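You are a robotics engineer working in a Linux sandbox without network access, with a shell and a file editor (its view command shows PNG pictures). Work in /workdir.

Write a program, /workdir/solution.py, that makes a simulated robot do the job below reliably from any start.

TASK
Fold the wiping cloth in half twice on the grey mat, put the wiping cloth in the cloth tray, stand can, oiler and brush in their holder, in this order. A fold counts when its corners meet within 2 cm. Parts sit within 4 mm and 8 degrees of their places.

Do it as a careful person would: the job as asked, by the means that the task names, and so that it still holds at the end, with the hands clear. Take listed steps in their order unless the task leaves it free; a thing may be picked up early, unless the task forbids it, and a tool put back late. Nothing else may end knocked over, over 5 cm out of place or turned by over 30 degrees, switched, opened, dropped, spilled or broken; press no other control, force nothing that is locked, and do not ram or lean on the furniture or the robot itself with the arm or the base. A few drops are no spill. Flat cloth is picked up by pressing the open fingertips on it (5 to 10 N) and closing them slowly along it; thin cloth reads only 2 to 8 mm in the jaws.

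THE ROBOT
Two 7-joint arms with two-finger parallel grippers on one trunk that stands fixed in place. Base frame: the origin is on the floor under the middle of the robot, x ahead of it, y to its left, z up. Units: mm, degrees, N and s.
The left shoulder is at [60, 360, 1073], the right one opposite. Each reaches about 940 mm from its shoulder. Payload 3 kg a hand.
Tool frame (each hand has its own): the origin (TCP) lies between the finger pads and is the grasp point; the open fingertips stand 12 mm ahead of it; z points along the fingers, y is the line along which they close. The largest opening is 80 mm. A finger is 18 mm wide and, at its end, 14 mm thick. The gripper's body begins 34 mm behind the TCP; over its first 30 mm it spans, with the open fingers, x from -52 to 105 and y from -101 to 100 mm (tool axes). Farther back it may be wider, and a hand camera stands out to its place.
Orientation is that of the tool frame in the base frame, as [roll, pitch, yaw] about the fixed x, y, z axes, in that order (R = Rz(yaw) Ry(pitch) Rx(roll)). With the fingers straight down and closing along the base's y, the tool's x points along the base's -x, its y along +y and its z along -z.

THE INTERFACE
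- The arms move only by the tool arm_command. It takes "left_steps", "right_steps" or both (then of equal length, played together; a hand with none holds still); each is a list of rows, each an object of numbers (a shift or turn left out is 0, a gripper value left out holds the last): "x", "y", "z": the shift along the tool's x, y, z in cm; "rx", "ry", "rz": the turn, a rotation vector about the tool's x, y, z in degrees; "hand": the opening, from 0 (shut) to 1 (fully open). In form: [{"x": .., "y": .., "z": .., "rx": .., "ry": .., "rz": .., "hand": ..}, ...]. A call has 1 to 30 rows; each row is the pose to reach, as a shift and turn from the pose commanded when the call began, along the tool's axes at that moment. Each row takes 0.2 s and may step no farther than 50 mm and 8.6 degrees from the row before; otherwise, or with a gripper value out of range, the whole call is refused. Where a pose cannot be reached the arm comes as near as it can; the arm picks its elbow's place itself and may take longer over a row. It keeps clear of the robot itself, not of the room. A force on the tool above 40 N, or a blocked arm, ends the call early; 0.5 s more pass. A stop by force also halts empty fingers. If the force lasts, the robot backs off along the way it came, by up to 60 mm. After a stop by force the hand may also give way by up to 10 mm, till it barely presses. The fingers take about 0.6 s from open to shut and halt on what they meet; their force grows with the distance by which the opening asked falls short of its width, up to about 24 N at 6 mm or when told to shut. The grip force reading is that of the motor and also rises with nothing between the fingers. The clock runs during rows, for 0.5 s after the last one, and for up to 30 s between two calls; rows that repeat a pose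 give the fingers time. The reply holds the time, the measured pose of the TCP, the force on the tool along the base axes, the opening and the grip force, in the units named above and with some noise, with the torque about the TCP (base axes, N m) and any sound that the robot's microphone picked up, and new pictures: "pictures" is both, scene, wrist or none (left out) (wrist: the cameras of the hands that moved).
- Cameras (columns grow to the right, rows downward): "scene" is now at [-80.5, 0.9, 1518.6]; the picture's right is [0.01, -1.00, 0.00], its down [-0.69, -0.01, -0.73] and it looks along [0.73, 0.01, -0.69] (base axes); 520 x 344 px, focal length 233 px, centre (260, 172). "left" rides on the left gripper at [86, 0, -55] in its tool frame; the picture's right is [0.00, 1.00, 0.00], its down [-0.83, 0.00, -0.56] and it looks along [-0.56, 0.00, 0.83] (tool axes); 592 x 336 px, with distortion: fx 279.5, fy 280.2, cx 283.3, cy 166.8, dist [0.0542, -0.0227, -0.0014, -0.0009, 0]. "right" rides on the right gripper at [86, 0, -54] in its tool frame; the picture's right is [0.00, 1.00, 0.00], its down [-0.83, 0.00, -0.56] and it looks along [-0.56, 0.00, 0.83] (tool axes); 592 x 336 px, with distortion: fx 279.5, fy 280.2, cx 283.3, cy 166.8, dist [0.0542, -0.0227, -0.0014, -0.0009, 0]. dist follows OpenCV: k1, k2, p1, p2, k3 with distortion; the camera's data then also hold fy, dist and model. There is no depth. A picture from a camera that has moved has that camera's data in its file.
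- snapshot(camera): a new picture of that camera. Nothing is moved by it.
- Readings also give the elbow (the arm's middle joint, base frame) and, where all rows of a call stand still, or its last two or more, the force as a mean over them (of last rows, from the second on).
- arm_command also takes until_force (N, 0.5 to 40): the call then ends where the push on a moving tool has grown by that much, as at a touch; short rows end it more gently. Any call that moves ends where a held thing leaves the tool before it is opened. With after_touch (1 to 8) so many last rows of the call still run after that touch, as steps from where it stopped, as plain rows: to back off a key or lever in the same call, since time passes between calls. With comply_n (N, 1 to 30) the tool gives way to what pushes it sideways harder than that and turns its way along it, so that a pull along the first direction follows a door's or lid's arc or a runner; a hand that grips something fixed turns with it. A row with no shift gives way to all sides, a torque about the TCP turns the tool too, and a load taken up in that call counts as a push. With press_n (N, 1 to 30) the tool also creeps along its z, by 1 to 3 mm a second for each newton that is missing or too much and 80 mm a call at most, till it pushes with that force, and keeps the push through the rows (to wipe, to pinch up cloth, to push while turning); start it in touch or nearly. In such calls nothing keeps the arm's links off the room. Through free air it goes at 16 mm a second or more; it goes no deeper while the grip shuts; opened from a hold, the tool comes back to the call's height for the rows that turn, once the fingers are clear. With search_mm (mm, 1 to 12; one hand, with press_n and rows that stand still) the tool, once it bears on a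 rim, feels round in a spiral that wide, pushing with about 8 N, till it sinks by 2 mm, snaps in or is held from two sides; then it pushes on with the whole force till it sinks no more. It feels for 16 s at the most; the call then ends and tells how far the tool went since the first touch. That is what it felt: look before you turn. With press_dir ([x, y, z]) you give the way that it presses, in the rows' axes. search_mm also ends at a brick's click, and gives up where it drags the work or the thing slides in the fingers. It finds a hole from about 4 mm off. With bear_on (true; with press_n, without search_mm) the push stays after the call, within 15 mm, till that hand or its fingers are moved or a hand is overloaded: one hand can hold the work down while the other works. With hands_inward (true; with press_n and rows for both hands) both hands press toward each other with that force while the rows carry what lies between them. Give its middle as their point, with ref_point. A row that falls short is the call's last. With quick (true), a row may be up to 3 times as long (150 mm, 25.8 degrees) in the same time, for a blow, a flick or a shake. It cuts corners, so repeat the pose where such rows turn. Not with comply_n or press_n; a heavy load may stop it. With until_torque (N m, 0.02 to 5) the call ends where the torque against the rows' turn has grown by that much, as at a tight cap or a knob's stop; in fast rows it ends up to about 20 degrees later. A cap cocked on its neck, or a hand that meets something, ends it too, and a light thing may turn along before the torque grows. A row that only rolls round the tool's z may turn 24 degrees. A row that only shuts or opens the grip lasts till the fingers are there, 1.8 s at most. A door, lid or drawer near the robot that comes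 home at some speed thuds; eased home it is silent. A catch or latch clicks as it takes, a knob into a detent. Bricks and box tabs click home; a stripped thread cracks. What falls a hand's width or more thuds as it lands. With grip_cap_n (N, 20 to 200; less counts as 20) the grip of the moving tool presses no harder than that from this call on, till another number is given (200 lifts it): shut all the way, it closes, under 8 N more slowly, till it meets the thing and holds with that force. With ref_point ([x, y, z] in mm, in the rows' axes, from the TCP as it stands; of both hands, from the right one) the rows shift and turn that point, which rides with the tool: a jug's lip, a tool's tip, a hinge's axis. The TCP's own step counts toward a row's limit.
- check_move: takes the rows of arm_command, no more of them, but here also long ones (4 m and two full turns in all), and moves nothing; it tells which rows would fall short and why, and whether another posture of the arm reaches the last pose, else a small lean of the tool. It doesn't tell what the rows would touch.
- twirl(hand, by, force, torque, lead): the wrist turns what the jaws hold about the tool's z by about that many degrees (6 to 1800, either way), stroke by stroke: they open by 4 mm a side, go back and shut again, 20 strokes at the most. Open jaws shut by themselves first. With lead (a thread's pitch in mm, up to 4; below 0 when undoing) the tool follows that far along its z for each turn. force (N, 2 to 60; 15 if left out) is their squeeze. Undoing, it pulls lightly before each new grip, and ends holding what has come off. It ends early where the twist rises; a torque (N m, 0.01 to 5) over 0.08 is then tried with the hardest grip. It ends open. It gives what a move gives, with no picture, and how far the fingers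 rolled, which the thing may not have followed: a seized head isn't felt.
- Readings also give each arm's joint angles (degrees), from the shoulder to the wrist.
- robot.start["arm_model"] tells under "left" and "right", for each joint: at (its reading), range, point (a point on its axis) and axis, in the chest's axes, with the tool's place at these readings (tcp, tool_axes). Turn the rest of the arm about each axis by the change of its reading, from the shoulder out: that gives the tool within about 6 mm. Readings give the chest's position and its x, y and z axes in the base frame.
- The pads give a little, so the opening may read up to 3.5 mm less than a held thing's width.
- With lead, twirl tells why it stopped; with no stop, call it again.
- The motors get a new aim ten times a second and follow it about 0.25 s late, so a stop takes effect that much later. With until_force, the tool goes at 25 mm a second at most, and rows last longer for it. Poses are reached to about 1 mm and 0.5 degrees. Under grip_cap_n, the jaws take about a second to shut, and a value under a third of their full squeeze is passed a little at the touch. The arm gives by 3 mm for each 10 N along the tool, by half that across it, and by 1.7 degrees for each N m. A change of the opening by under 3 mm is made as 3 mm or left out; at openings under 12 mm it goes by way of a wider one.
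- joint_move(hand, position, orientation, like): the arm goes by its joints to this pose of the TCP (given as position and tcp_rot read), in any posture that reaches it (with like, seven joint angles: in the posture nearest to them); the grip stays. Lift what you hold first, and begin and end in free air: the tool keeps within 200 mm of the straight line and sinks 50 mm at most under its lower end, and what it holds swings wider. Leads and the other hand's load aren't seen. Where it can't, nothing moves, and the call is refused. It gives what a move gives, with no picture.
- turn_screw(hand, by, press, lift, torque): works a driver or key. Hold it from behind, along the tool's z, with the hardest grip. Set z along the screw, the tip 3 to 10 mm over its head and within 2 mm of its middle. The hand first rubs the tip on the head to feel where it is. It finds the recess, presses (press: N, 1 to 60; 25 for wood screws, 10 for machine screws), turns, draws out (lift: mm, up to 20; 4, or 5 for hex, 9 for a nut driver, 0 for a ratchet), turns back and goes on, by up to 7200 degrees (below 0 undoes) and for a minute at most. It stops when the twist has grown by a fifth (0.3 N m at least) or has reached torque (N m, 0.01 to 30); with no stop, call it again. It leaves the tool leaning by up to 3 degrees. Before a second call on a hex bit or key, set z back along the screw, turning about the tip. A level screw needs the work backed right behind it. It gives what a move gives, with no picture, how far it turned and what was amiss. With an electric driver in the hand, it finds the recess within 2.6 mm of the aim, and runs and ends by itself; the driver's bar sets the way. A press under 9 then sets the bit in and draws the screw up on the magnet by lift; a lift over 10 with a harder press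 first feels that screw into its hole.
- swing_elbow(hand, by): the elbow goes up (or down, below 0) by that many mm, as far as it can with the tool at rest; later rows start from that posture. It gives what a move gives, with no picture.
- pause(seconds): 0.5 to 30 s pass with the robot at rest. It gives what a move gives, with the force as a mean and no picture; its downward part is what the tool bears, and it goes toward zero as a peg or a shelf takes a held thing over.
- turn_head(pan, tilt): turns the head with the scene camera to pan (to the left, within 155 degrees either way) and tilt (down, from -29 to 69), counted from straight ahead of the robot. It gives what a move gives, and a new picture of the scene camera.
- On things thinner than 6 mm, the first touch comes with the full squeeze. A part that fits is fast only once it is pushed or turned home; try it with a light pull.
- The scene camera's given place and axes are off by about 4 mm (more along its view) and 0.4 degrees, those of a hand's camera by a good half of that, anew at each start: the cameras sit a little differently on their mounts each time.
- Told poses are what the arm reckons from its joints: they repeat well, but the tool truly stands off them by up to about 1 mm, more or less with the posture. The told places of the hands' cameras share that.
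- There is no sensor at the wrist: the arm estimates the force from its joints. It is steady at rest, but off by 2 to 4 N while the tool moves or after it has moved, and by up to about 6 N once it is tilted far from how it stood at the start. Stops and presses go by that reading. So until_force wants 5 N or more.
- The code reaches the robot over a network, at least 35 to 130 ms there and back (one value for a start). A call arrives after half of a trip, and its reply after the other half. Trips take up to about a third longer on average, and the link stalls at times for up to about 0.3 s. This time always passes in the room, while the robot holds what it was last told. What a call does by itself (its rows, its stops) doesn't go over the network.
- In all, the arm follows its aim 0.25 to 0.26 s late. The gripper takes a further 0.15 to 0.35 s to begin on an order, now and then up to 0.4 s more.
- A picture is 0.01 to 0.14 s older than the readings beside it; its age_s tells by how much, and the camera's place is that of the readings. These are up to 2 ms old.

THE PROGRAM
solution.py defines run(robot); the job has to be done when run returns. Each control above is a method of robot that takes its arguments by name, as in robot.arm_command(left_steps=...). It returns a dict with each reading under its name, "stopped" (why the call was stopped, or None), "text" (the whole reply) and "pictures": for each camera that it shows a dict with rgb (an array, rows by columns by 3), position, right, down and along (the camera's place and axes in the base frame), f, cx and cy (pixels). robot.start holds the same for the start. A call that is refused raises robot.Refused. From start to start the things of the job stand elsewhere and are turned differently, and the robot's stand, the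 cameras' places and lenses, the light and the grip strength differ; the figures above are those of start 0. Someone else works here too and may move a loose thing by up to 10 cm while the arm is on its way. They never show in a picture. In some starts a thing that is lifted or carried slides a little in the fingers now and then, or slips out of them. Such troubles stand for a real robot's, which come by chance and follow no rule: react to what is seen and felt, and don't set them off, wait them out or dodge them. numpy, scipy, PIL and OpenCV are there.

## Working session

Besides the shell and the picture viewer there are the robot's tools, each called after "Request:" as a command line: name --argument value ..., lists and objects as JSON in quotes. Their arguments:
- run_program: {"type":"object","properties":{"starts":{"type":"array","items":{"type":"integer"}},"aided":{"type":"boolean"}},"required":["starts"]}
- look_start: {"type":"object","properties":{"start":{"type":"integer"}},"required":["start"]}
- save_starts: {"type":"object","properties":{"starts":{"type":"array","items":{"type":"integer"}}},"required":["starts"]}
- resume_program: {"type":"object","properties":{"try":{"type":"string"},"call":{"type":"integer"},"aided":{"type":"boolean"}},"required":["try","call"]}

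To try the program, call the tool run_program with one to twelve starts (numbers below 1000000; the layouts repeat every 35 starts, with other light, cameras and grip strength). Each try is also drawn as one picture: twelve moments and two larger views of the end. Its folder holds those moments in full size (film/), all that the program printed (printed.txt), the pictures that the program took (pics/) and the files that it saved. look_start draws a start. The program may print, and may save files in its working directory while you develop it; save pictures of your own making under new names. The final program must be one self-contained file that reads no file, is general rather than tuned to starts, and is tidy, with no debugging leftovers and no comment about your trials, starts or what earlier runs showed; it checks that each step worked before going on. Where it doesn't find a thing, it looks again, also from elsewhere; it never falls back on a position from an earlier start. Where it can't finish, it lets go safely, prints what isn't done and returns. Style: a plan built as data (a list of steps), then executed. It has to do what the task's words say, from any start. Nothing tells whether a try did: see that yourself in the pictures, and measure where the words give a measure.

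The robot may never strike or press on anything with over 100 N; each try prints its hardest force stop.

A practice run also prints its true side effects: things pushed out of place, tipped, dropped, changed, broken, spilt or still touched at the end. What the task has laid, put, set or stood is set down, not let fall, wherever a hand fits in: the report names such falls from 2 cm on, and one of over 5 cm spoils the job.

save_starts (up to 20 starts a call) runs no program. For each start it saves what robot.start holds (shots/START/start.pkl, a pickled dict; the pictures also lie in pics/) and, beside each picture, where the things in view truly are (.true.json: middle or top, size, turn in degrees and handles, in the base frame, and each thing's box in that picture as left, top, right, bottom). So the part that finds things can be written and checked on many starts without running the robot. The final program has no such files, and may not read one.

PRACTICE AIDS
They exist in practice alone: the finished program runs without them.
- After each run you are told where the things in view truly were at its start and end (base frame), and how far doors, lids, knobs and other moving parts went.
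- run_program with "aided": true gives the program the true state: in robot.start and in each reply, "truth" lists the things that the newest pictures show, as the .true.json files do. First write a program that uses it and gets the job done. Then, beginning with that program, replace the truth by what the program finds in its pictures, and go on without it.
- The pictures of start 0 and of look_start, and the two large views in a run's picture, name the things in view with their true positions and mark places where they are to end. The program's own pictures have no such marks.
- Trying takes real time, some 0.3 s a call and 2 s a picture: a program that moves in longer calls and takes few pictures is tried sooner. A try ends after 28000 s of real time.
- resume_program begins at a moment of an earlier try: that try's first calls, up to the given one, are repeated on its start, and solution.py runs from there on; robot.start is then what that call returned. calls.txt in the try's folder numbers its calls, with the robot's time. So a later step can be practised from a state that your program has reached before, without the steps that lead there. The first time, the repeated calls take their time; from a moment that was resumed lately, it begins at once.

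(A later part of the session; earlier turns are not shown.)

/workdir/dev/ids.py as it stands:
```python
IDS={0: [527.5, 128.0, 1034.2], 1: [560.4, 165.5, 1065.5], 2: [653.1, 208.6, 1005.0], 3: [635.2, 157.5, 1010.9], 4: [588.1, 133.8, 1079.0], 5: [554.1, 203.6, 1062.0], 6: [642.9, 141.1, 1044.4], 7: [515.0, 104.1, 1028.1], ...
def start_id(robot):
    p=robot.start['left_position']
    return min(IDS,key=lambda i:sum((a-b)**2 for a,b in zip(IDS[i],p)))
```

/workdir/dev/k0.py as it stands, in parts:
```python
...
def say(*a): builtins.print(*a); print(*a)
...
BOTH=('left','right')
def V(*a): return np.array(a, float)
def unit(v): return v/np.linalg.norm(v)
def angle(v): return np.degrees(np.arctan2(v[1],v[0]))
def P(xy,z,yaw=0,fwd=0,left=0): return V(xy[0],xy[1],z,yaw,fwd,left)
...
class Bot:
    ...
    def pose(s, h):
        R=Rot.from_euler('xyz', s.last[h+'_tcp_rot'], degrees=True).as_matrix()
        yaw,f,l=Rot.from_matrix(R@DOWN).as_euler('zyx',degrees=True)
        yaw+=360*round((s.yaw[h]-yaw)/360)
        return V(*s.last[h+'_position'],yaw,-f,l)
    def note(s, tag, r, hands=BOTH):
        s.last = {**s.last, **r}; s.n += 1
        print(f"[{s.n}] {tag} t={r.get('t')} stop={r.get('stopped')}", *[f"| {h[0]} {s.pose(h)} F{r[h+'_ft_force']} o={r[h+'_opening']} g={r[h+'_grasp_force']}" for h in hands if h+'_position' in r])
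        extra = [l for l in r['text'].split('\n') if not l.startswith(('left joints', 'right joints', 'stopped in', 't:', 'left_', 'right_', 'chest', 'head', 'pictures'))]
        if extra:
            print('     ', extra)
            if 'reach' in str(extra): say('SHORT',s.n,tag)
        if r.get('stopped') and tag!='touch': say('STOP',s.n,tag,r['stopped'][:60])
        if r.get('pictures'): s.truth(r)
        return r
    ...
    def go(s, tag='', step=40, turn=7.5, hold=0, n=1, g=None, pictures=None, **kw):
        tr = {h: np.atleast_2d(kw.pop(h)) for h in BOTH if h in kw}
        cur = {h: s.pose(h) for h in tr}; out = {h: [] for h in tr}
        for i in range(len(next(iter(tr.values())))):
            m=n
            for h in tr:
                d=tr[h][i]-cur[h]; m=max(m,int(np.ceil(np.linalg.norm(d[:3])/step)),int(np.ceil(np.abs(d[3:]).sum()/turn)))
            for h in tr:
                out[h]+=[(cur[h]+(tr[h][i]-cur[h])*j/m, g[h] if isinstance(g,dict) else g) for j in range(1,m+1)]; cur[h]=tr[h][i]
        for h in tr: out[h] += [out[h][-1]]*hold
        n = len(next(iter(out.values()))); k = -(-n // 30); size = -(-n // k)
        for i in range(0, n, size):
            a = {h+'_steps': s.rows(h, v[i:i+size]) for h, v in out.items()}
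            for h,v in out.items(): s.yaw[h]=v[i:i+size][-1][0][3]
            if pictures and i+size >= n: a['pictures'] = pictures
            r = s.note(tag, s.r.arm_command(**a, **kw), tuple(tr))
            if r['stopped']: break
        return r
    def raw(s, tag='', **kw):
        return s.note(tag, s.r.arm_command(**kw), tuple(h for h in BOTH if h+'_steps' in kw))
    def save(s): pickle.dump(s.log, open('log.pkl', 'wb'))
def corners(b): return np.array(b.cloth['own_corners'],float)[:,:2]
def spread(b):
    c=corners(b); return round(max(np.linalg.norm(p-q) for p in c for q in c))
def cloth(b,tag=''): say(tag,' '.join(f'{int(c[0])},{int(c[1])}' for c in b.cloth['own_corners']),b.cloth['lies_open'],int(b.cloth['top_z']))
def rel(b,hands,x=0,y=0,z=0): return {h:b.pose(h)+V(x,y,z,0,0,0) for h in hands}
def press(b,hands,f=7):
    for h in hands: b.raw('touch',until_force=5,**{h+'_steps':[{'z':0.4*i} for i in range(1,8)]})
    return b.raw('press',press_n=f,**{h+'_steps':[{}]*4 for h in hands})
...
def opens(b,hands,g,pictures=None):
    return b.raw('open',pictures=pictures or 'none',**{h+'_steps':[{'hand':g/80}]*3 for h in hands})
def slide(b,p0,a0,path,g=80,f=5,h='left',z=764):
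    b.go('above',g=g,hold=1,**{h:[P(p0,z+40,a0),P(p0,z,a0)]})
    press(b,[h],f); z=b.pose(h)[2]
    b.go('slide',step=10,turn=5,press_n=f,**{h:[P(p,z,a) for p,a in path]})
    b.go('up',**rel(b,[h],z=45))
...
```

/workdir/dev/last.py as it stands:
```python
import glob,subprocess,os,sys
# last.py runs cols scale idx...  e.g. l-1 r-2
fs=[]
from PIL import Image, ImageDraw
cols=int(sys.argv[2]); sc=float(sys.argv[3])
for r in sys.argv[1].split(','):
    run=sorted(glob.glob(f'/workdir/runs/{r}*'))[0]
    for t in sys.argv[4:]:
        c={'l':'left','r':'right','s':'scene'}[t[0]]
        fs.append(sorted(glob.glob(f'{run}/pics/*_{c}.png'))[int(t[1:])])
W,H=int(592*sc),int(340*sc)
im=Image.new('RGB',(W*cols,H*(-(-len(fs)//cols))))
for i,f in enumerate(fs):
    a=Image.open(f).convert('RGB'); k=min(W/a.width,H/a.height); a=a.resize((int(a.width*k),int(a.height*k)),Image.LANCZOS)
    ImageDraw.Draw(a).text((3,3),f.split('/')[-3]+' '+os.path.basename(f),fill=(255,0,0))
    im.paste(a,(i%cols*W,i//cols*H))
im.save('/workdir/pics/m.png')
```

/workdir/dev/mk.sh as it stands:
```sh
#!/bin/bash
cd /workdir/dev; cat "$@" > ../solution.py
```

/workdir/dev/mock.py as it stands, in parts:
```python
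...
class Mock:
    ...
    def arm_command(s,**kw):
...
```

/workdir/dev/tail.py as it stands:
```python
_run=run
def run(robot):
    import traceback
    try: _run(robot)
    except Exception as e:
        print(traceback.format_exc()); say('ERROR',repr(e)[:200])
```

```bash
cd /workdir; for k in 0 3; do sed -n '/^\[23\]/,/^\[35\]/p' runs/012_start$k/log.txt | grep -v "touch\|STOP" | sed 's/stopped in row//; s/the commanded pose is now the measured one//' | cut -c1-215; done; python3 dev/last.py 012_start0,012_start3 3 0.9 l3 l4 r2 l5 r3 l6
```

```text
[23] view t=54.5 stop=None | l [711.3 229.5 899.4 -90.2  -0.2   0.1] F[0.7, -0.2, 0.0] o=60.0 g=0.0
      cloth [[856, 203, 743], [559, 195, 743], [561, 192, 741], [858, 200, 741]] [710.0, 128.0, 742.0] 0.52 747.0
[24] above t=57.3 stop=None | l [709.  181.3 763.6 -88.4   0.1  -9. ] F[1.8, -0.6, 1.0] o=50.0 g=0.1 | r [711.7  66.2 763.6  91.4  -0.    9. ] F[-0.1, -1.5, -0.7] o=50.4 g=0.0
[27] press t=61.9 stop=None | l [710.8 179.3 756.3 -88.4   0.3  -9. ] F[-1.0, 0.3, 9.4] o=50.0 g=0.1 | r [713.   68.9 755.5  91.4  -0.    9.2] F[-0.3, -2.9, 7.9] o=49.2 g=0.0
[28] pinch t=68.3 stop= 12 (right hand): the held thing left the tool;  | l [711.3 178.4 756.9 -88.6   0.5  -8.9] F[0.7, -1.1, 3.1] o=5.6 g=0.7 | r [712.9  70.2 755.2  91.7  -0.1   9.1] F[-0.6, -1.2, 0.0] o=5.2 g=6.
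[29] lift t=70.4 stop=None | l [712.  179.3 826.1 -88.6   0.5  -8.9] F[1.5, 0.1, -0.8] o=5.2 g=0.4 | r [713.5  70.3 824.7  91.7  -0.1   9. ] F[-1.2, 0.0, -1.5] o=6.0 g=2.9
[30] lift t=75.8 stop=None | l [514.5 168.7 814.8 -90.   -0.   -8.9] F[1.6, 0.0, 1.2] o=5.2 g=0.1 | r [514.7  60.7 815.1  90.1  -0.1   9. ] F[0.8, -0.5, -2.1] o=6.0 g=3.0
      cloth [[513, 201, 680], [499, 193, 673], [515, 180, 657], [516, 186, 659]] [516.0, 121.0, 737.0] 0.07 817.0
open 5.6/1 5.2/6 > 5.2 6.0
[31] lay t=80.1 stop=None | l [717.6 168.5 765.3 -90.   -0.1  -8.9] F[0.6, 1.3, 0.7] o=5.6 g=1.0 | r [718.4  60.6 765.8  90.1  -0.1   9. ] F[-0.8, -1.6, -2.3] o=6.4 g=2.8
      cloth [[608, 205, 741], [585, 189, 743], [581, 185, 741], [586, 191, 741]] [658.0, 122.0, 745.0] 0.25 768.0
[32] open t=81.7 stop=None | l [717.5 168.6 765.  -90.   -0.1  -8.9] F[0.8, 1.3, 0.3] o=30.4 g=0.0 | r [718.4  60.4 765.5  89.6  -0.    9. ] F[0.0, -1.6, -2.6] o=30.4 g=0.0
[33] up t=83.3 stop=None | l [723.3 168.9 825.  -90.   -0.1  -8.9] F[0.8, 0.5, -1.4] o=30.4 g=0.0 | r [722.9  60.4 825.8  89.5  -0.    9. ] F[1.4, -0.5, -3.2] o=30.4 g=0.1
[34] view t=86.6 stop=None | l [580.1 140.3 900.4   0.1   0.1  -0.4] F[1.4, 0.5, 0.0] o=79.6 g=0.0 | r [ 560.6 -121.   948.3   90.5    0.5    0.3] F[1.3, 0.8, -1.5] o=80.0 g=0.0
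      cloth [[607, 205, 741], [584, 189, 743], [580, 185, 741], [585, 191, 741]] [659.0, 122.0, 745.0] 0.27 768.0
fold2 [34] 607,205 584,189 580,185 585,191 0.27 768
[35] above t=88.4 stop=None | l [661.  119.6 767.8   0.1  -0.    0. ] F[0.7, 0.8, 0.6] o=59.6 g=0.1
[23] view t=58.5 stop=None | l [711.5 228.5 899.6 -90.1  -0.1  -0.2] F[-1.2, -1.2, 0.6] o=59.5 g=0.1
      cloth [[857, 199, 743], [560, 195, 742], [562, 192, 741], [860, 195, 741]] [711.0, 126.0, 742.0] 0.5 750.0
[24] above t=61.9 stop=None | l [710.7 180.6 763.6 -89.1   0.1  -9.1] F[-1.4, -0.9, 0.5] o=43.6 g=0.0 | r [711.1  64.3 763.8  90.7  -0.    8.9] F[-0.9, 0.2, 0.1] o=43.6 g=0.1
[27] press t=66.4 stop=None | l [712.2 178.2 756.1 -89.1   0.2  -9. ] F[-3.8, 0.2, 10.1] o=43.6 g=0.2 | r [712.3  66.5 755.   90.6   0.    8.9] F[-2.0, -2.4, 9.5] o=43.9 g=0.4
[28] pinch t=70.0 stop= 12 (left hand): the held thing left the tool;  | l [713.  177.3 756.7 -89.2   0.5  -9.1] F[-1.0, -0.2, 1.1] o=6.8 g=0.5 | r [712.   66.8 755.3  90.7   0.3   9. ] F[-0.8, -0.3, 1.0] o=6.0 g=0.
[29] lift t=72.2 stop=None | l [712.8 177.1 825.9 -89.2   0.6  -9.1] F[-1.5, -1.1, 0.0] o=6.0 g=0.0 | r [712.5  67.1 824.7  90.7   0.4   9. ] F[-0.4, -0.8, -0.6] o=6.0 g=1.2
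[30] lift t=77.6 stop=None | l [515.2 171.  815.2 -90.   -0.4  -9.1] F[-1.6, -1.1, -0.8] o=6.0 g=0.0 | r [514.9  59.2 815.4  90.1  -0.    9. ] F[0.4, -1.1, 0.0] o=5.5 g=0.0
      cloth [[459, 83, 375], [390, 96, 375], [407, 74, 374], [443, 68, 354]] [495.0, 73.0, 424.0] 0.27 514.0
open 6.8/0 6.0/0 > 6.0 5.5
[31] lay t=82.1 stop=None | l [718.6 169.7 765.8 -90.1  -0.   -9.1] F[-1.7, -0.9, 0.5] o=6.0 g=0.1 | r [718.1  60.1 765.   90.2  -0.    9. ] F[-1.3, 0.8, -0.3] o=5.5 g=0.0
      cloth [[399, 91, 1], [350, 146, 10], [349, 108, 8], [401, 74, 1]] [453.0, 110.0, 12.0] 0.29 48.0
[32] open t=83.8 stop=None | l [718.4 170.  765.6 -90.1  -0.   -9.1] F[-1.9, -0.5, 0.1] o=30.0 g=0.0 | r [718.1  60.  764.5  90.2  -0.    9. ] F[-1.5, 0.4, -0.9] o=29.5 g=0.0
[33] up t=85.5 stop=None | l [723.4 170.1 826.4 -90.1  -0.   -9.1] F[-0.1, -0.5, 0.1] o=30.0 g=0.1 | r [722.9  60.3 824.9  90.2  -0.    9. ] F[-0.5, -0.4, -0.6] o=29.5 g=0.1
[34] view t=89.1 stop=None | l [579.6 139.1 899.2   0.    0.3   0.3] F[-0.9, -2.0, -0.3] o=80.0 g=0.1 | r [ 559.1 -120.2  949.7   89.8   -0.1    0. ] F[-1.5, 0.0, -0.3] o=80.0 g=0.0
      cloth [[399, 91, 1], [350, 146, 10], [349, 108, 8], [401, 74, 1]] [453.0, 110.0, 12.0] 0.29 48.0
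fold2 [88] 399,91 350,146 349,108 401,74 0.29 48
[35] above t=91.2 stop=None | l [448.   31.8 768.5   0.1  -0.2  -0.2] F[-2.2, -1.2, -0.3] o=60.0 g=0.1
```

View /workdir/pics/m.png

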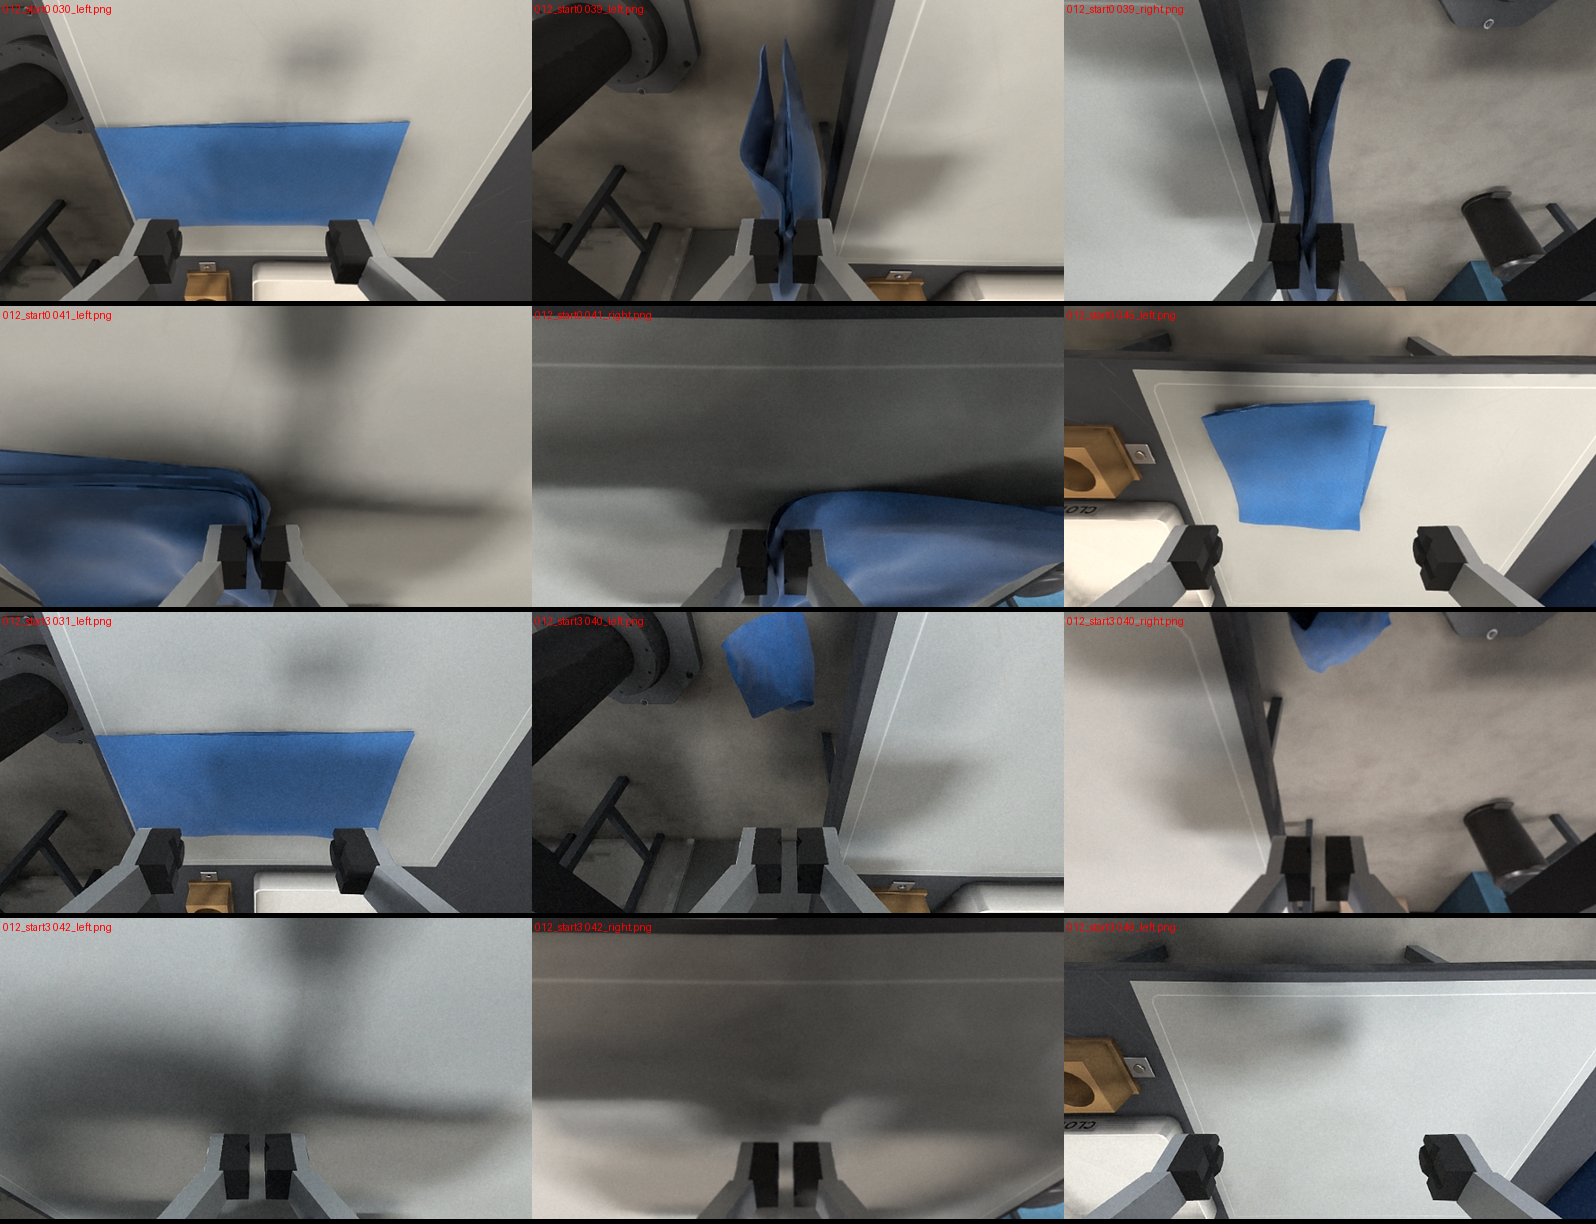

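```bash
cd /workdir/dev; python3 - <<'E'
s=open('k0.py').read()
old=s[s.index("        n = len(next(iter(out.values())))"):s.index("    def raw(")]
new='''        n = len(next(iter(out.values()))); i=0
        while i<n:
            k = -(-(n-i) // 30); size = -(-(n-i) // k)
            a = {h+'_steps': s.rows(h, v[i:i+size]) for h, v in out.items()}
            if pictures and i+size >= n: a['pictures'] = pictures
            r = s.r.arm_command(**a, **kw); left=r['stopped'] and 'left the tool' in r['stopped']
            i+=int(r['stopped'].split('row ')[1].split()[0].strip(':')) if left else size
            for h,v in out.items(): s.yaw[h]=v[i-1][0][3]
            s.note(tag, r, tuple(tr))
            if r['stopped'] and not left: break
        return r
'''
s=s.replace(old,new).replace("say('STOP',s.n,tag,r['stopped'][:60])","say('STOP',s.n,tag,r['stopped'].split(': ')[-1][:24])")
open('k0.py','w').write(s)
E
cat > k1.py <<'E'
def shut(b,hands,g0,g1,f=7,pictures=None,rep=1,relax=0):
    n=int((g0-11)/3.3)
    rows=[{'hand': float(g)/80} for g in np.repeat(np.linspace(g0,11,n+1)[1:],rep)]
    for i in range(0,len(rows),30): b.raw('pinch',press_n=f,**{h+'_steps':rows[i:i+30] for h in hands})
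    r=b.raw('shut',pictures=pictures or 'none',**{h+'_steps':[{'z':-relax/10}]*bool(relax)+[{'z':-relax/10,'hand':g1/80}]*2 for h in hands})
    return ' '.join(f"{r[h+'_opening']}/{r[h+'_grasp_force']:.0f}" for h in hands)
def spine(b,pl,pr,ang,g,g1,f,lean,yc,x1,pull=0,pics=None,rep=1,relax=0):
    u=unit(pl-pr); off=12*np.sin(np.radians(lean)); pl=pl+off*u; pr=pr-off*u
    b.go('above',g=g,hold=1,left=[P(pl+u*d,z,ang-90,0,-lean) for d,z in((30,850),(0,790),(0,763))],right=[P(pr-u*d,z,ang+90,0,lean) for d,z in((30,850),(0,790),(0,763))])
    c0=corners(b)
    press(b,BOTH,f); o=shut(b,BOTH,g,g1,f,pics,rep,relax); d=np.abs(corners(b)-c0)[:,0].astype(int)
    W=np.linalg.norm((b.pose('left')-b.pose('right'))[:2])+pull
    def both(*pts): return dict(left=[P((x,yc+W/2),z,-90,0,-lean) for x,z in pts],right=[P((x,yc-W/2),z,90,0,lean) for x,z in pts])
    b.go('lift',step=15,**rel(b,BOTH,z=70))
    xm=b.pose('left')[0]
    r=b.go('lift',step=20,hold=2,pictures=pics,**both((xm,925),(515,925),(515,815)))
    if pics: say(o,'>',r['left_opening'],r['right_opening'],'gath',*d,'hang',*[int(815-c[2]) for c in b.cloth['own_corners']])
    b.go('lay',step=12,**both((580,790),(x1-50,772),(x1,765)))
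    opens(b,BOTH,30)
    b.go('up',step=15,**rel(b,BOTH,x=5,z=60))
def first(b,g1=3,pull=1):
    A,B,C,D=corners(b); u=unit(A-B); v=V(u[1],-u[0])
    slide(b,(A+B)/2+50*v,angle(v),[((615,160),0)])
    b.go('view',left=P((600,170),950),g=60,pictures='wrist')
    A,B,C,D=corners(b); u=unit(A+D-B-C); v=V(u[1],-u[0]); ang=angle(v)
    spine(b,(A+D)/2-14*u,(B+C)/2+14*u,ang,40,g1,7,0,160,725,pull)
    b.go('view',left=P((600,170),950),right=P((560,-120),950,90),g=60,pictures='wrist'); cloth(b,'fold1')
    A,B,C,D=corners(b); u=unit(A+D-B-C); v=V(u[1],-u[0]); ang=angle(v)
    slide(b,(A+B+C+D)/4+v*74,ang,[((700,160),-15),((711,150),-75),((711,120),-90)])
    b.go('view',left=P((711,230),900,-90),g=60,pictures='wrist')
def second(b,g=50,g1=6,f=10,lean=9,iso=18,iss=18,rep=1,relax=0,bias=0,pull=0):
    A,B,C,D=corners(b); v=unit(A+D-B-C); u=V(-v[1],v[0]); ang=angle(v)
    p=(A+B+C+D)/4+v*bias
    spine(b,p-iso*u,p-(147-iss)*u,ang,g,g1,f,lean,115,718,pull,'wrist',rep,relax)
    b.go('view',left=P((580,140),900),right=P((560,-120),950,90),g=80,pictures='wrist'); cloth(b,f'fold2 [{spread(b)}]')
def carry(b,g=50,g1=7,out=12,zc=805):
    R=['right']; c=corners(b).mean(0)+V(73,-73)
    slide(b,c,0,[((705,100),-30),((735,85),-90)],g=60,z=768); c=V(735,85)
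    b.go('away',left=P((560,380),950),g=80)
    p=c-V(0,73-g/2+out)
    b.go('above',right=[P(p,850),P(p,768)],g=g,hold=1); press(b,R,6); o=shut(b,R,g,g1,6,'wrist'); s0=spread(b)
    b.go('drag',right=[P(p+V(5,-5),790),P(p+V(25,-25),zc),P((792,-60),zc),P((810,-110),790),P((812,-145),770)],step=10,pictures='wrist'); say('grab',o,s0,spread(b))
    opens(b,R,35); b.go('up',step=15,**rel(b,R,y=0,z=50),pictures='wrist')
    c=V(*b.cloth['centre'][:2]); t=V(815,-135)
    if c[1]>-60: return
    slide(b,c,0,[(t,0)],g=60,h='right',z=772)
    b.go('view',right=P((720,-135),900,0),g=80,pictures='wrist'); cloth(b,f'tray [{spread(b)}]')
E
cat > e9.py <<'E'
def run(robot):
    b = Bot(robot); k=start_id(robot)
    v={0:((50,4,10,9,18,18,1,0),(50,5,12)),
       1:((50,4,10,9,18,18,3,0),(50,0,12)),
       2:((60,4,10,9,18,18,1,3),(44,4,12)),
       3:((60,0,10,9,18,18,2,3),(44,5,16)),
       4:((70,4,10,9,18,18,1,0),(40,5,14)),
       5:((70,4.5,7,9,18,18,2,3),(50,5,20)),
       6:((60,4,14,9,18,18,1,4),(60,5,20)),
       7:((60,4,10,9,26,10,2,0),(50,4,16)),
       8:((60,4,5,9,18,18,2,0),(50,5,16)),
       9:((60,4,10,4,12,14,2,3),(50,5,16))}[k]
    say(v)
    first(b,2.8,1); second(b,*v[0])
    if spread(b)<35 and b.cloth['top_z']>740: carry(b,*v[1])
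    b.save()
E
./mk.sh k0.py k1.py ids.py e9.py tail.py; python3 mock.py 3 -q| cut -c1-150 | head -30
```

```text
((60, 0, 10, 9, 18, 18, 2, 3), (44, 5, 16))
fold1 604,327 633,33 926,79 899,343 0.95 765
4.5/0 4.5/0 > 4.5 4.5 gath 0 0 0 0 hang 74 74 74 74
fold2 [408] 604,327 633,33 926,79 899,343 0.95 765
```

Request:
run_program --starts '[0,1,2,3,4,5,6,7,8,9]' --aided true

```text
start 0: the program ran to its end; ended at 124 s after 57 calls; force stops 0; side effects: none; picture: runs/013_start0/film.png
truly, at the start (base frame, mm): wiping cloth middle [765.0, 195.0, 742.0], its own corners [[604.0, 327.0, 741.0], [633.0, 33.0, 741.0], [926.0, 79.0, 741.0], [899.0, 343.0, 741.0]], 95% lying open; grey mat top [760.0, 200.0, 740.0], turned -90.0 degrees; cloth tray top [818.0, -135.0, 744.0], turned -90.0 degrees; cleaner can middle [654.0, -308.0, 802.0], turned -65.0 degrees; oiler middle [858.0, -324.0, 792.0], turned -79.0 degrees; dusting brush middle [785.0, -331.0, 799.0], turned -78.0 degrees
truly, at the end (base frame, mm): wiping cloth middle [818.0, -108.0, 750.0], its own corners [[900.0, -37.0, 745.0], [885.0, -65.0, 750.0], [875.0, -32.0, 761.0], [883.0, -29.0, 764.0]], 28% lying open; grey mat top [760.0, 200.0, 740.0], turned -90.0 degrees; cloth tray top [818.0, -135.0, 744.0], turned -90.0 degrees; cleaner can middle [654.0, -308.0, 802.0], turned -65.0 degrees; cloth tray middle [818.0, -135.0, 755.0], turned -90.0 degrees
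((50, 4, 10, 9, 18, 18, 1, 0), (50, 5, 12))
fold1 592,308 593,8 595,10 594,309 0.51 747
STOP 30 shut the held thing left the 
STOP 31 lift the held thing left the 
3.6/6 5.6/3 > 4.0 5.2 gath 37 20 19 15 hang 128 142 157 156
fold2 [33] 607,205 584,188 581,184 582,185 0.27 766
STOP 47 pinch the held thing left the 
grab 4.4/1 34 19
SHORT 53 touch
SHORT 54 press
SHORT 56 up
SHORT 57 view
tray [36] 900,-37 885,-65 875,-32 883,-29 0.28 774

start 1: the program ran to its end; ended at 96 s after 38 calls; force stops 0; side effects: none; picture: runs/013_start1/film.png
truly, at the start (base frame, mm): wiping cloth middle [765.0, 195.0, 742.0], its own corners [[604.0, 327.0, 741.0], [633.0, 33.0, 741.0], [926.0, 79.0, 741.0], [899.0, 343.0, 741.0]], 95% lying open; grey mat top [760.0, 200.0, 740.0], turned -90.0 degrees; cloth tray top [818.0, -135.0, 744.0], turned -90.0 degrees; cleaner can middle [628.0, -323.0, 802.0], turned -94.0 degrees; oiler middle [731.0, -333.0, 792.0], turned -125.0 degrees; dusting brush middle [849.0, -315.0, 799.0], turned -89.0 degrees; cloth tray middle [818.0, -135.0, 755.0], turned -90.0 degrees
truly, at the end (base frame, mm): wiping cloth middle [657.0, 122.0, 745.0], its own corners [[607.0, 207.0, 741.0], [584.0, 190.0, 743.0], [579.0, 184.0, 742.0], [582.0, 189.0, 741.0]], 27% lying open; grey mat top [760.0, 200.0, 740.0], turned -90.0 degrees; cloth tray top [818.0, -135.0, 744.0], turned -90.0 degrees; cleaner can middle [628.0, -323.0, 802.0], turned -94.0 degrees; oiler middle [731.0, -333.0, 792.0], turned -125.0 degrees; dusting brush middle [849.0, -315.0, 799.0], turned -89.0 degrees; cloth tray middle [818.0, -135.0, 755.0], turned -90.0 degrees
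((50, 4, 10, 9, 18, 18, 3, 0), (50, 0, 12))
STOP 13 lift the held thing left the 
fold1 593,310 592,10 595,12 596,311 0.51 749
STOP 32 shut the held thing left the 
4.4/1 5.8/4 > 4.1 5.8 gath 34 19 18 16 hang 122 140 158 156
fold2 [36] 607,207 584,190 579,184 582,189 0.27 769

start 2: the program ran to its end; ended at 86 s after 36 calls; force stops 0; side effects: none; picture: runs/013_start2/film.png
truly, at the start (base frame, mm): wiping cloth middle [765.0, 195.0, 742.0], its own corners [[604.0, 327.0, 741.0], [633.0, 33.0, 741.0], [926.0, 79.0, 741.0], [899.0, 343.0, 741.0]], 95% lying open; grey mat top [760.0, 200.0, 740.0], turned -90.0 degrees; cloth tray top [818.0, -135.0, 744.0], turned -90.0 degrees; cleaner can middle [600.0, -264.0, 802.0], turned -120.0 degrees; oiler middle [651.0, -328.0, 792.0], turned -87.0 degrees; dusting brush middle [716.0, -311.0, 799.0], turned -97.0 degrees; cloth tray middle [818.0, -135.0, 755.0], turned -90.0 degrees
truly, at the end (base frame, mm): wiping cloth middle [666.0, 116.0, 745.0], its own corners [[606.0, 190.0, 741.0], [597.0, 186.0, 742.0], [597.0, 185.0, 741.0], [571.0, 161.0, 741.0]], 27% lying open; grey mat top [760.0, 200.0, 740.0], turned -90.0 degrees; cloth tray top [818.0, -135.0, 744.0], turned -90.0 degrees; cleaner can middle [600.0, -264.0, 802.0], turned -120.0 degrees; oiler middle [651.0, -328.0, 792.0], turned -87.0 degrees; dusting brush middle [716.0, -311.0, 799.0], turned -97.0 degrees; cloth tray middle [818.0, -135.0, 755.0], turned -90.0 degrees
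((60, 4, 10, 9, 18, 18, 1, 3), (44, 4, 12))
fold1 593,309 592,10 595,11 596,310 0.51 748
6.6/18 4.6/3 > 6.6 4.4 gath 24 28 27 13 hang 133 133 137 166
fold2 [45] 606,190 597,186 597,185 571,161 0.27 768

start 3: the program ran to its end; ended at 136 s after 50 calls; force stops 0; side effects: none; picture: runs/013_start3/film.png
truly, at the start (base frame, mm): wiping cloth middle [765.0, 195.0, 742.0], its own corners [[604.0, 327.0, 741.0], [633.0, 33.0, 741.0], [926.0, 79.0, 741.0], [899.0, 343.0, 741.0]], 95% lying open; grey mat top [760.0, 200.0, 740.0], turned -90.0 degrees; cloth tray top [818.0, -135.0, 744.0], turned -90.0 degrees; cleaner can middle [596.0, -336.0, 802.0], turned -70.0 degrees; oiler middle [828.0, -326.0, 792.0], turned -91.0 degrees; dusting brush middle [704.0, -327.0, 799.0], turned -98.0 degrees; cloth tray middle [818.0, -135.0, 755.0], turned -90.0 degrees
truly, at the end (base frame, mm): wiping cloth middle [738.0, 75.0, 745.0], its own corners [[805.0, 134.0, 741.0], [811.0, 154.0, 741.0], [813.0, 148.0, 741.0], [798.0, 145.0, 741.0]], 26% lying open; grey mat top [760.0, 200.0, 740.0], turned -90.0 degrees; cloth tray top [818.0, -135.0, 744.0], turned -90.0 degrees; cleaner can middle [596.0, -336.0, 802.0], turned -70.0 degrees; oiler middle [828.0, -326.0, 792.0], turned -91.0 degrees; cloth tray middle [818.0, -135.0, 755.0], turned -90.0 degrees
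((60, 0, 10, 9, 18, 18, 2, 3), (44, 5, 16))
fold1 593,310 593,10 595,12 596,311 0.52 748
STOP 29 pinch the held thing left the 
5.0/22 5.0/22 > 4.8 5.0 gath 28 32 32 28 hang 130 128 135 135
fold2 [20] 616,186 597,192 603,194 604,180 0.26 770
grab 4.8/0 21 21

start 4: the program ran to its end; ended at 126 s after 52 calls; force stops 0; side effects: none; picture: runs/013_start4/film.png
truly, at the start (base frame, mm): wiping cloth middle [765.0, 195.0, 742.0], its own corners [[604.0, 327.0, 741.0], [633.0, 33.0, 741.0], [926.0, 79.0, 741.0], [899.0, 343.0, 741.0]], 95% lying open; grey mat top [760.0, 200.0, 740.0], turned -90.0 degrees; cloth tray top [818.0, -135.0, 744.0], turned -90.0 degrees; cleaner can middle [586.0, -308.0, 802.0], turned -89.0 degrees; oiler middle [734.0, -287.0, 792.0], turned -116.0 degrees; dusting brush middle [706.0, -337.0, 799.0], turned -56.0 degrees; cloth tray middle [818.0, -135.0, 755.0], turned -90.0 degrees
truly, at the end (base frame, mm): wiping cloth middle [740.0, 71.0, 744.0], its own corners [[814.0, 133.0, 741.0], [809.0, 143.0, 745.0], [809.0, 146.0, 743.0], [800.0, 149.0, 741.0]], 26% lying open; grey mat top [760.0, 200.0, 740.0], turned -90.0 degrees; cloth tray top [818.0, -135.0, 744.0], turned -90.0 degrees; cleaner can middle [586.0, -308.0, 802.0], turned -89.0 degrees; oiler middle [734.0, -287.0, 792.0], turned -116.0 degrees; cloth tray middle [818.0, -135.0, 755.0], turned -90.0 degrees
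((70, 4, 10, 9, 18, 18, 1, 0), (40, 5, 14))
fold1 594,309 593,10 595,12 597,311 0.52 748
STOP 31 lift the held thing left the 
STOP 32 lift the held thing left the 
STOP 33 lift the held thing left the 
4.9/6 4.4/12 > 4.7 3.4 gath 31 36 35 28 hang 131 131 133 146
fold2 [22] 617,193 601,190 601,188 600,179 0.26 764
grab 4.4/0 21 21

start 5: the program ran to its end; ended at 92 s after 38 calls; force stops 0; side effects: none; picture: runs/013_start5/film.png
truly, at the start (base frame, mm): wiping cloth middle [765.0, 195.0, 742.0], its own corners [[604.0, 327.0, 741.0], [633.0, 33.0, 741.0], [926.0, 79.0, 741.0], [899.0, 343.0, 741.0]], 95% lying open; grey mat top [760.0, 200.0, 740.0], turned -90.0 degrees; cloth tray top [818.0, -135.0, 744.0], turned -90.0 degrees; cleaner can middle [646.0, -328.0, 802.0], turned -85.0 degrees; oiler middle [732.0, -332.0, 792.0], turned -68.0 degrees; dusting brush middle [739.0, -285.0, 799.0], turned -76.0 degrees
truly, at the end (base frame, mm): wiping cloth middle [668.0, 118.0, 744.0], its own corners [[608.0, 195.0, 741.0], [598.0, 188.0, 744.0], [600.0, 186.0, 742.0], [573.0, 170.0, 741.0]], 28% lying open; grey mat top [760.0, 200.0, 740.0], turned -90.0 degrees; cloth tray top [818.0, -135.0, 744.0], turned -90.0 degrees; cleaner can middle [646.0, -328.0, 802.0], turned -85.0 degrees; oiler middle [732.0, -332.0, 792.0], turned -68.0 degrees; dusting brush middle [739.0, -285.0, 799.0], turned -76.0 degrees; cloth tray middle [818.0, -135.0, 755.0], turned -90.0 degrees
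((70, 4.5, 7, 9, 18, 18, 2, 3), (50, 5, 20))
STOP 13 lift the held thing left the 
fold1 593,310 592,10 595,12 595,311 0.52 748
5.0/2 4.7/0 > 4.9 4.6 gath 32 34 34 19 hang 129 132 134 162
fold2 [43] 608,195 598,188 600,186 573,170 0.28 763

start 6: the program ran to its end; ended at 84 s after 36 calls; force stops 0; side effects: none; picture: runs/013_start6/film.png
truly, at the start (base frame, mm): wiping cloth middle [765.0, 195.0, 742.0], its own corners [[604.0, 327.0, 741.0], [633.0, 33.0, 741.0], [926.0, 79.0, 741.0], [899.0, 343.0, 741.0]], 95% lying open; grey mat top [760.0, 200.0, 740.0], turned -90.0 degrees; cloth tray top [818.0, -135.0, 744.0], turned -90.0 degrees; cleaner can middle [593.0, -320.0, 802.0], turned -77.0 degrees; oiler middle [790.0, -349.0, 792.0], turned -107.0 degrees; dusting brush middle [780.0, -280.0, 799.0], turned -112.0 degrees; cloth tray middle [818.0, -135.0, 755.0], turned -90.0 degrees
truly, at the end (base frame, mm): wiping cloth middle [738.0, 127.0, 746.0], its own corners [[857.0, 197.0, 743.0], [622.0, 200.0, 742.0], [608.0, 190.0, 741.0], [867.0, 190.0, 741.0]], 42% lying open; grey mat top [760.0, 200.0, 740.0], turned -90.0 degrees; cloth tray top [818.0, -135.0, 744.0], turned -90.0 degrees; cleaner can middle [593.0, -320.0, 802.0], turned -77.0 degrees; oiler middle [790.0, -349.0, 792.0], turned -107.0 degrees; dusting brush middle [780.0, -280.0, 799.0], turned -112.0 degrees; cloth tray middle [818.0, -135.0, 755.0], turned -90.0 degrees
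((60, 4, 14, 9, 18, 18, 1, 4), (60, 5, 20))
fold1 593,309 593,9 595,11 596,310 0.51 749
STOP 29 pinch the held thing left the 
STOP 30 shut the held thing left the 
13.7/0 11.4/0 > 11.2 11.4 gath 19 27 25 17 hang 72 73 74 74
fold2 [259] 857,197 622,200 608,190 867,190 0.42 783

start 7: the program ran to its end; ended at 93 s after 37 calls; force stops 0; side effects: none; picture: runs/013_start7/film.png
truly, at the start (base frame, mm): wiping cloth middle [765.0, 195.0, 742.0], its own corners [[604.0, 327.0, 741.0], [633.0, 33.0, 741.0], [926.0, 79.0, 741.0], [899.0, 343.0, 741.0]], 95% lying open; grey mat top [760.0, 200.0, 740.0], turned -90.0 degrees; cloth tray top [818.0, -135.0, 744.0], turned -90.0 degrees; cleaner can middle [611.0, -287.0, 802.0], turned -114.0 degrees; oiler middle [692.0, -314.0, 792.0], turned -59.0 degrees; dusting brush middle [764.0, -346.0, 799.0], turned -54.0 degrees
truly, at the end (base frame, mm): wiping cloth middle [668.0, 125.0, 744.0], its own corners [[607.0, 200.0, 741.0], [599.0, 199.0, 742.0], [600.0, 196.0, 741.0], [575.0, 173.0, 741.0]], 27% lying open; grey mat top [760.0, 200.0, 740.0], turned -90.0 degrees; cloth tray top [818.0, -135.0, 744.0], turned -90.0 degrees; cleaner can middle [611.0, -287.0, 802.0], turned -114.0 degrees; dusting brush middle [764.0, -346.0, 799.0], turned -54.0 degrees; cloth tray middle [818.0, -135.0, 755.0], turned -90.0 degrees
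((60, 4, 10, 9, 26, 10, 2, 0), (50, 4, 16))
STOP 13 lift the held thing left the 
fold1 593,309 594,10 596,11 595,310 0.52 747
6.0/5 5.8/3 > 4.8 5.6 gath 27 28 28 18 hang 129 130 136 161
fold2 [42] 607,200 599,199 600,196 575,173 0.27 757

start 8: the program ran to its end; ended at 87 s after 37 calls; force stops 0; side effects: none; picture: runs/013_start8/film.png
truly, at the start (base frame, mm): wiping cloth middle [765.0, 195.0, 742.0], its own corners [[604.0, 327.0, 741.0], [633.0, 33.0, 741.0], [926.0, 79.0, 741.0], [899.0, 343.0, 741.0]], 95% lying open; grey mat top [760.0, 200.0, 740.0], turned -90.0 degrees; cloth tray top [818.0, -135.0, 744.0], turned -90.0 degrees; cleaner can middle [646.0, -303.0, 802.0], turned -76.0 degrees; oiler middle [798.0, -352.0, 792.0], turned -103.0 degrees; dusting brush middle [818.0, -302.0, 799.0], turned -71.0 degrees; cloth tray middle [818.0, -135.0, 755.0], turned -90.0 degrees
truly, at the end (base frame, mm): wiping cloth middle [662.0, 115.0, 744.0], its own corners [[585.0, 178.0, 741.0], [597.0, 190.0, 742.0], [596.0, 186.0, 741.0], [569.0, 161.0, 741.0]], 28% lying open; grey mat top [760.0, 200.0, 740.0], turned -90.0 degrees; cloth tray top [818.0, -135.0, 744.0], turned -90.0 degrees; cleaner can middle [646.0, -303.0, 802.0], turned -76.0 degrees; oiler middle [798.0, -352.0, 792.0], turned -103.0 degrees; dusting brush middle [818.0, -302.0, 799.0], turned -71.0 degrees; cloth tray middle [818.0, -135.0, 755.0], turned -90.0 degrees
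((60, 4, 5, 9, 18, 18, 2, 0), (50, 5, 16))
STOP 13 lift the held thing left the 
fold1 592,309 593,9 595,11 595,310 0.51 748
11.3/16 11.7/16 > 8.6 11.3 gath 21 26 26 16 hang 151 132 137 167
fold2 [40] 585,178 597,190 596,186 569,161 0.28 757

start 9: the program ran to its end; ended at 131 s after 57 calls; force stops 0; side effects: none; picture: runs/013_start9/film.png
truly, at the start (base frame, mm): wiping cloth middle [765.0, 195.0, 742.0], its own corners [[604.0, 327.0, 741.0], [633.0, 33.0, 741.0], [926.0, 79.0, 741.0], [899.0, 343.0, 741.0]], 95% lying open; grey mat top [760.0, 200.0, 740.0], turned -90.0 degrees; cloth tray top [818.0, -135.0, 744.0], turned -90.0 degrees; cleaner can middle [641.0, -308.0, 802.0], turned -69.0 degrees; oiler middle [719.0, -327.0, 792.0], turned -75.0 degrees; dusting brush middle [799.0, -278.0, 799.0], turned -113.0 degrees
truly, at the end (base frame, mm): wiping cloth middle [814.0, -101.0, 750.0], its own corners [[886.0, -29.0, 762.0], [877.0, -54.0, 750.0], [864.0, -29.0, 767.0], [882.0, -29.0, 766.0]], 26% lying open; grey mat top [760.0, 200.0, 740.0], turned -90.0 degrees; cloth tray top [818.0, -135.0, 744.0], turned -90.0 degrees; cleaner can middle [641.0, -308.0, 802.0], turned -69.0 degrees; oiler middle [719.0, -327.0, 792.0], turned -75.0 degrees; dusting brush middle [799.0, -278.0, 799.0], turned -113.0 degrees; cloth tray middle [818.0, -135.0, 755.0], turned -90.0 degrees
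((60, 4, 10, 4, 12, 14, 2, 3), (50, 5, 16))
STOP 13 lift the held thing left the 
fold1 593,309 594,10 597,11 596,310 0.52 748
11.0/20 4.5/7 > 11.0 4.5 gath 23 26 26 23 hang 133 138 145 136
fold2 [26] 610,193 591,180 590,177 606,188 0.27 758
grab 11.5/17 26 19
SHORT 53 touch
tray [28] 886,-29 877,-54 864,-29 882,-29 0.26 768
```

```bash
cd /workdir; python3 - <<'E'
import glob
from PIL import Image, ImageDraw
ks=[0,2,3,4,7,9]
im=Image.new('RGB',(3*560,4*250))
for i,k in enumerate(ks):
    for j,(c,n) in enumerate((('left',4),('right',2))):
        f=sorted(glob.glob(f'runs/013_start{k}/pics/*_{c}.png'))[n]
        a=Image.open(f).convert('RGB').crop((143,195,423,320)).resize((560,250),Image.LANCZOS); ImageDraw.Draw(a).text((3,3),f[5:],fill=(255,0,0))
        im.paste(a,(i%3*560,(i//3*2+j)*250))
im.save('pics/m.png')
E
for k in 0 2 3 4 7 9; do grep -E "^\[(28|29|30)\] (press|pinch)" runs/013_start$k/log.txt | sed 's/stop=[^|]*//' | cut -c1-190; done
```

```text
[28] press t=60.3 | l [708.6 181.4 756.6 -87.9   0.2  -8.9] F[1.7, 0.0, 8.5] o=50.0 g=0.0 | r [713.7  70.4 754.8  92.2  -0.1   8.9] F[-3.3, -3.4, 10.9] o=50.4 g=0.6
[29] pinch t=63.6 | l [709.6 180.7 756.5 -88.    0.3  -8.9] F[2.0, 1.2, 9.0] o=10.4 g=2.5 | r [712.2  71.1 755.2  92.1   0.3   9.1] F[-0.5, -0.1, 9.5] o=9.6 g=2.6
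[28] press t=58.5 | l [712.1 178.5 756.3 -89.5   0.1  -9.1] F[-2.7, 2.7, 10.1] o=60.0 g=0.1 | r [711.8  68.  755.4  90.    0.1   8.8] F[-2.3, 0.2, 10.3] o=60.2 g=0.5
[29] pinch t=65.6 | l [712.7 177.9 756.3 -89.6   0.4  -9. ] F[-2.0, 3.5, 10.7] o=10.9 g=3.7 | r [712.2  68.9 755.3  90.    0.3   8.8] F[-1.7, 1.0, 9.9] o=10.2 g=1.1
[28] press t=61.4 | l [711.6 178.2 756.  -88.8   0.2  -8.4] F[-1.7, -0.3, 8.6] o=60.0 g=0.2 | r [713.8  67.9 755.2  91.    0.1   9. ] F[-0.5, 0.6, 9.9] o=59.4 g=0.1
[29] pinch t=75.2 | l [712.7 176.7 756.7 -88.8   0.5  -8.4] F[-1.1, -1.5, 0.8] o=6.9 g=3.2 | r [713.8  68.1 755.5  91.    0.3   9. ] F[-4.3, 0.2, 2.8] o=14.1 g=0.1
[28] press t=63.0 | l [710.5 180.6 755.8 -88.6   0.2  -8.8] F[-0.9, 2.0, 9.9] o=69.9 g=0.1 | r [712.7  69.2 755.4  91.2  -0.1   8.9] F[-2.5, -2.0, 10.6] o=70.2 g=0.6
[29] pinch t=70.8 | l [711.  180.  755.7 -88.5   0.3  -8.6] F[-0.6, 0.4, 10.2] o=9.9 g=2.0 | r [712.3  70.3 755.6  91.    0.3   9.1] F[-1.6, 0.7, 10.0] o=10.7 g=0.9
[29] press t=61.0 | l [710.5 171.5 756.  -89.1   0.1  -9.1] F[-1.0, 0.0, 9.5] o=60.0 g=0.1 | r [713.1  59.7 755.   91.    0.    8.9] F[-0.5, -0.6, 10.7] o=60.2 g=0.3
[30] pinch t=73.4 | l [710.1 170.6 755.9 -89.    0.2  -9.3] F[-0.4, -1.7, 10.8] o=12.0 g=3.3 | r [713.2  60.6 755.1  90.9   0.4   9.1] F[-0.7, 1.9, 10.0] o=11.0 g=1.6
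[29] press t=59.7 | l [711.2 185.4 755.2 -89.4   0.1  -3.5] F[-0.4, 2.3, 9.0] o=60.0 g=0.4 | r [711.6  65.9 754.   90.7  -0.    3.8] F[-3.3, -1.4, 11.7] o=60.2 g=0.6
[30] pinch t=67.0 | l [711.9 185.1 755.2 -89.5   0.4  -3.8] F[-0.9, 1.0, 11.1] o=12.8 g=6.9 | r [711.6  66.  754.1  90.8   0.3   4. ] F[-0.8, -0.4, 10.2] o=10.8 g=1.2
```

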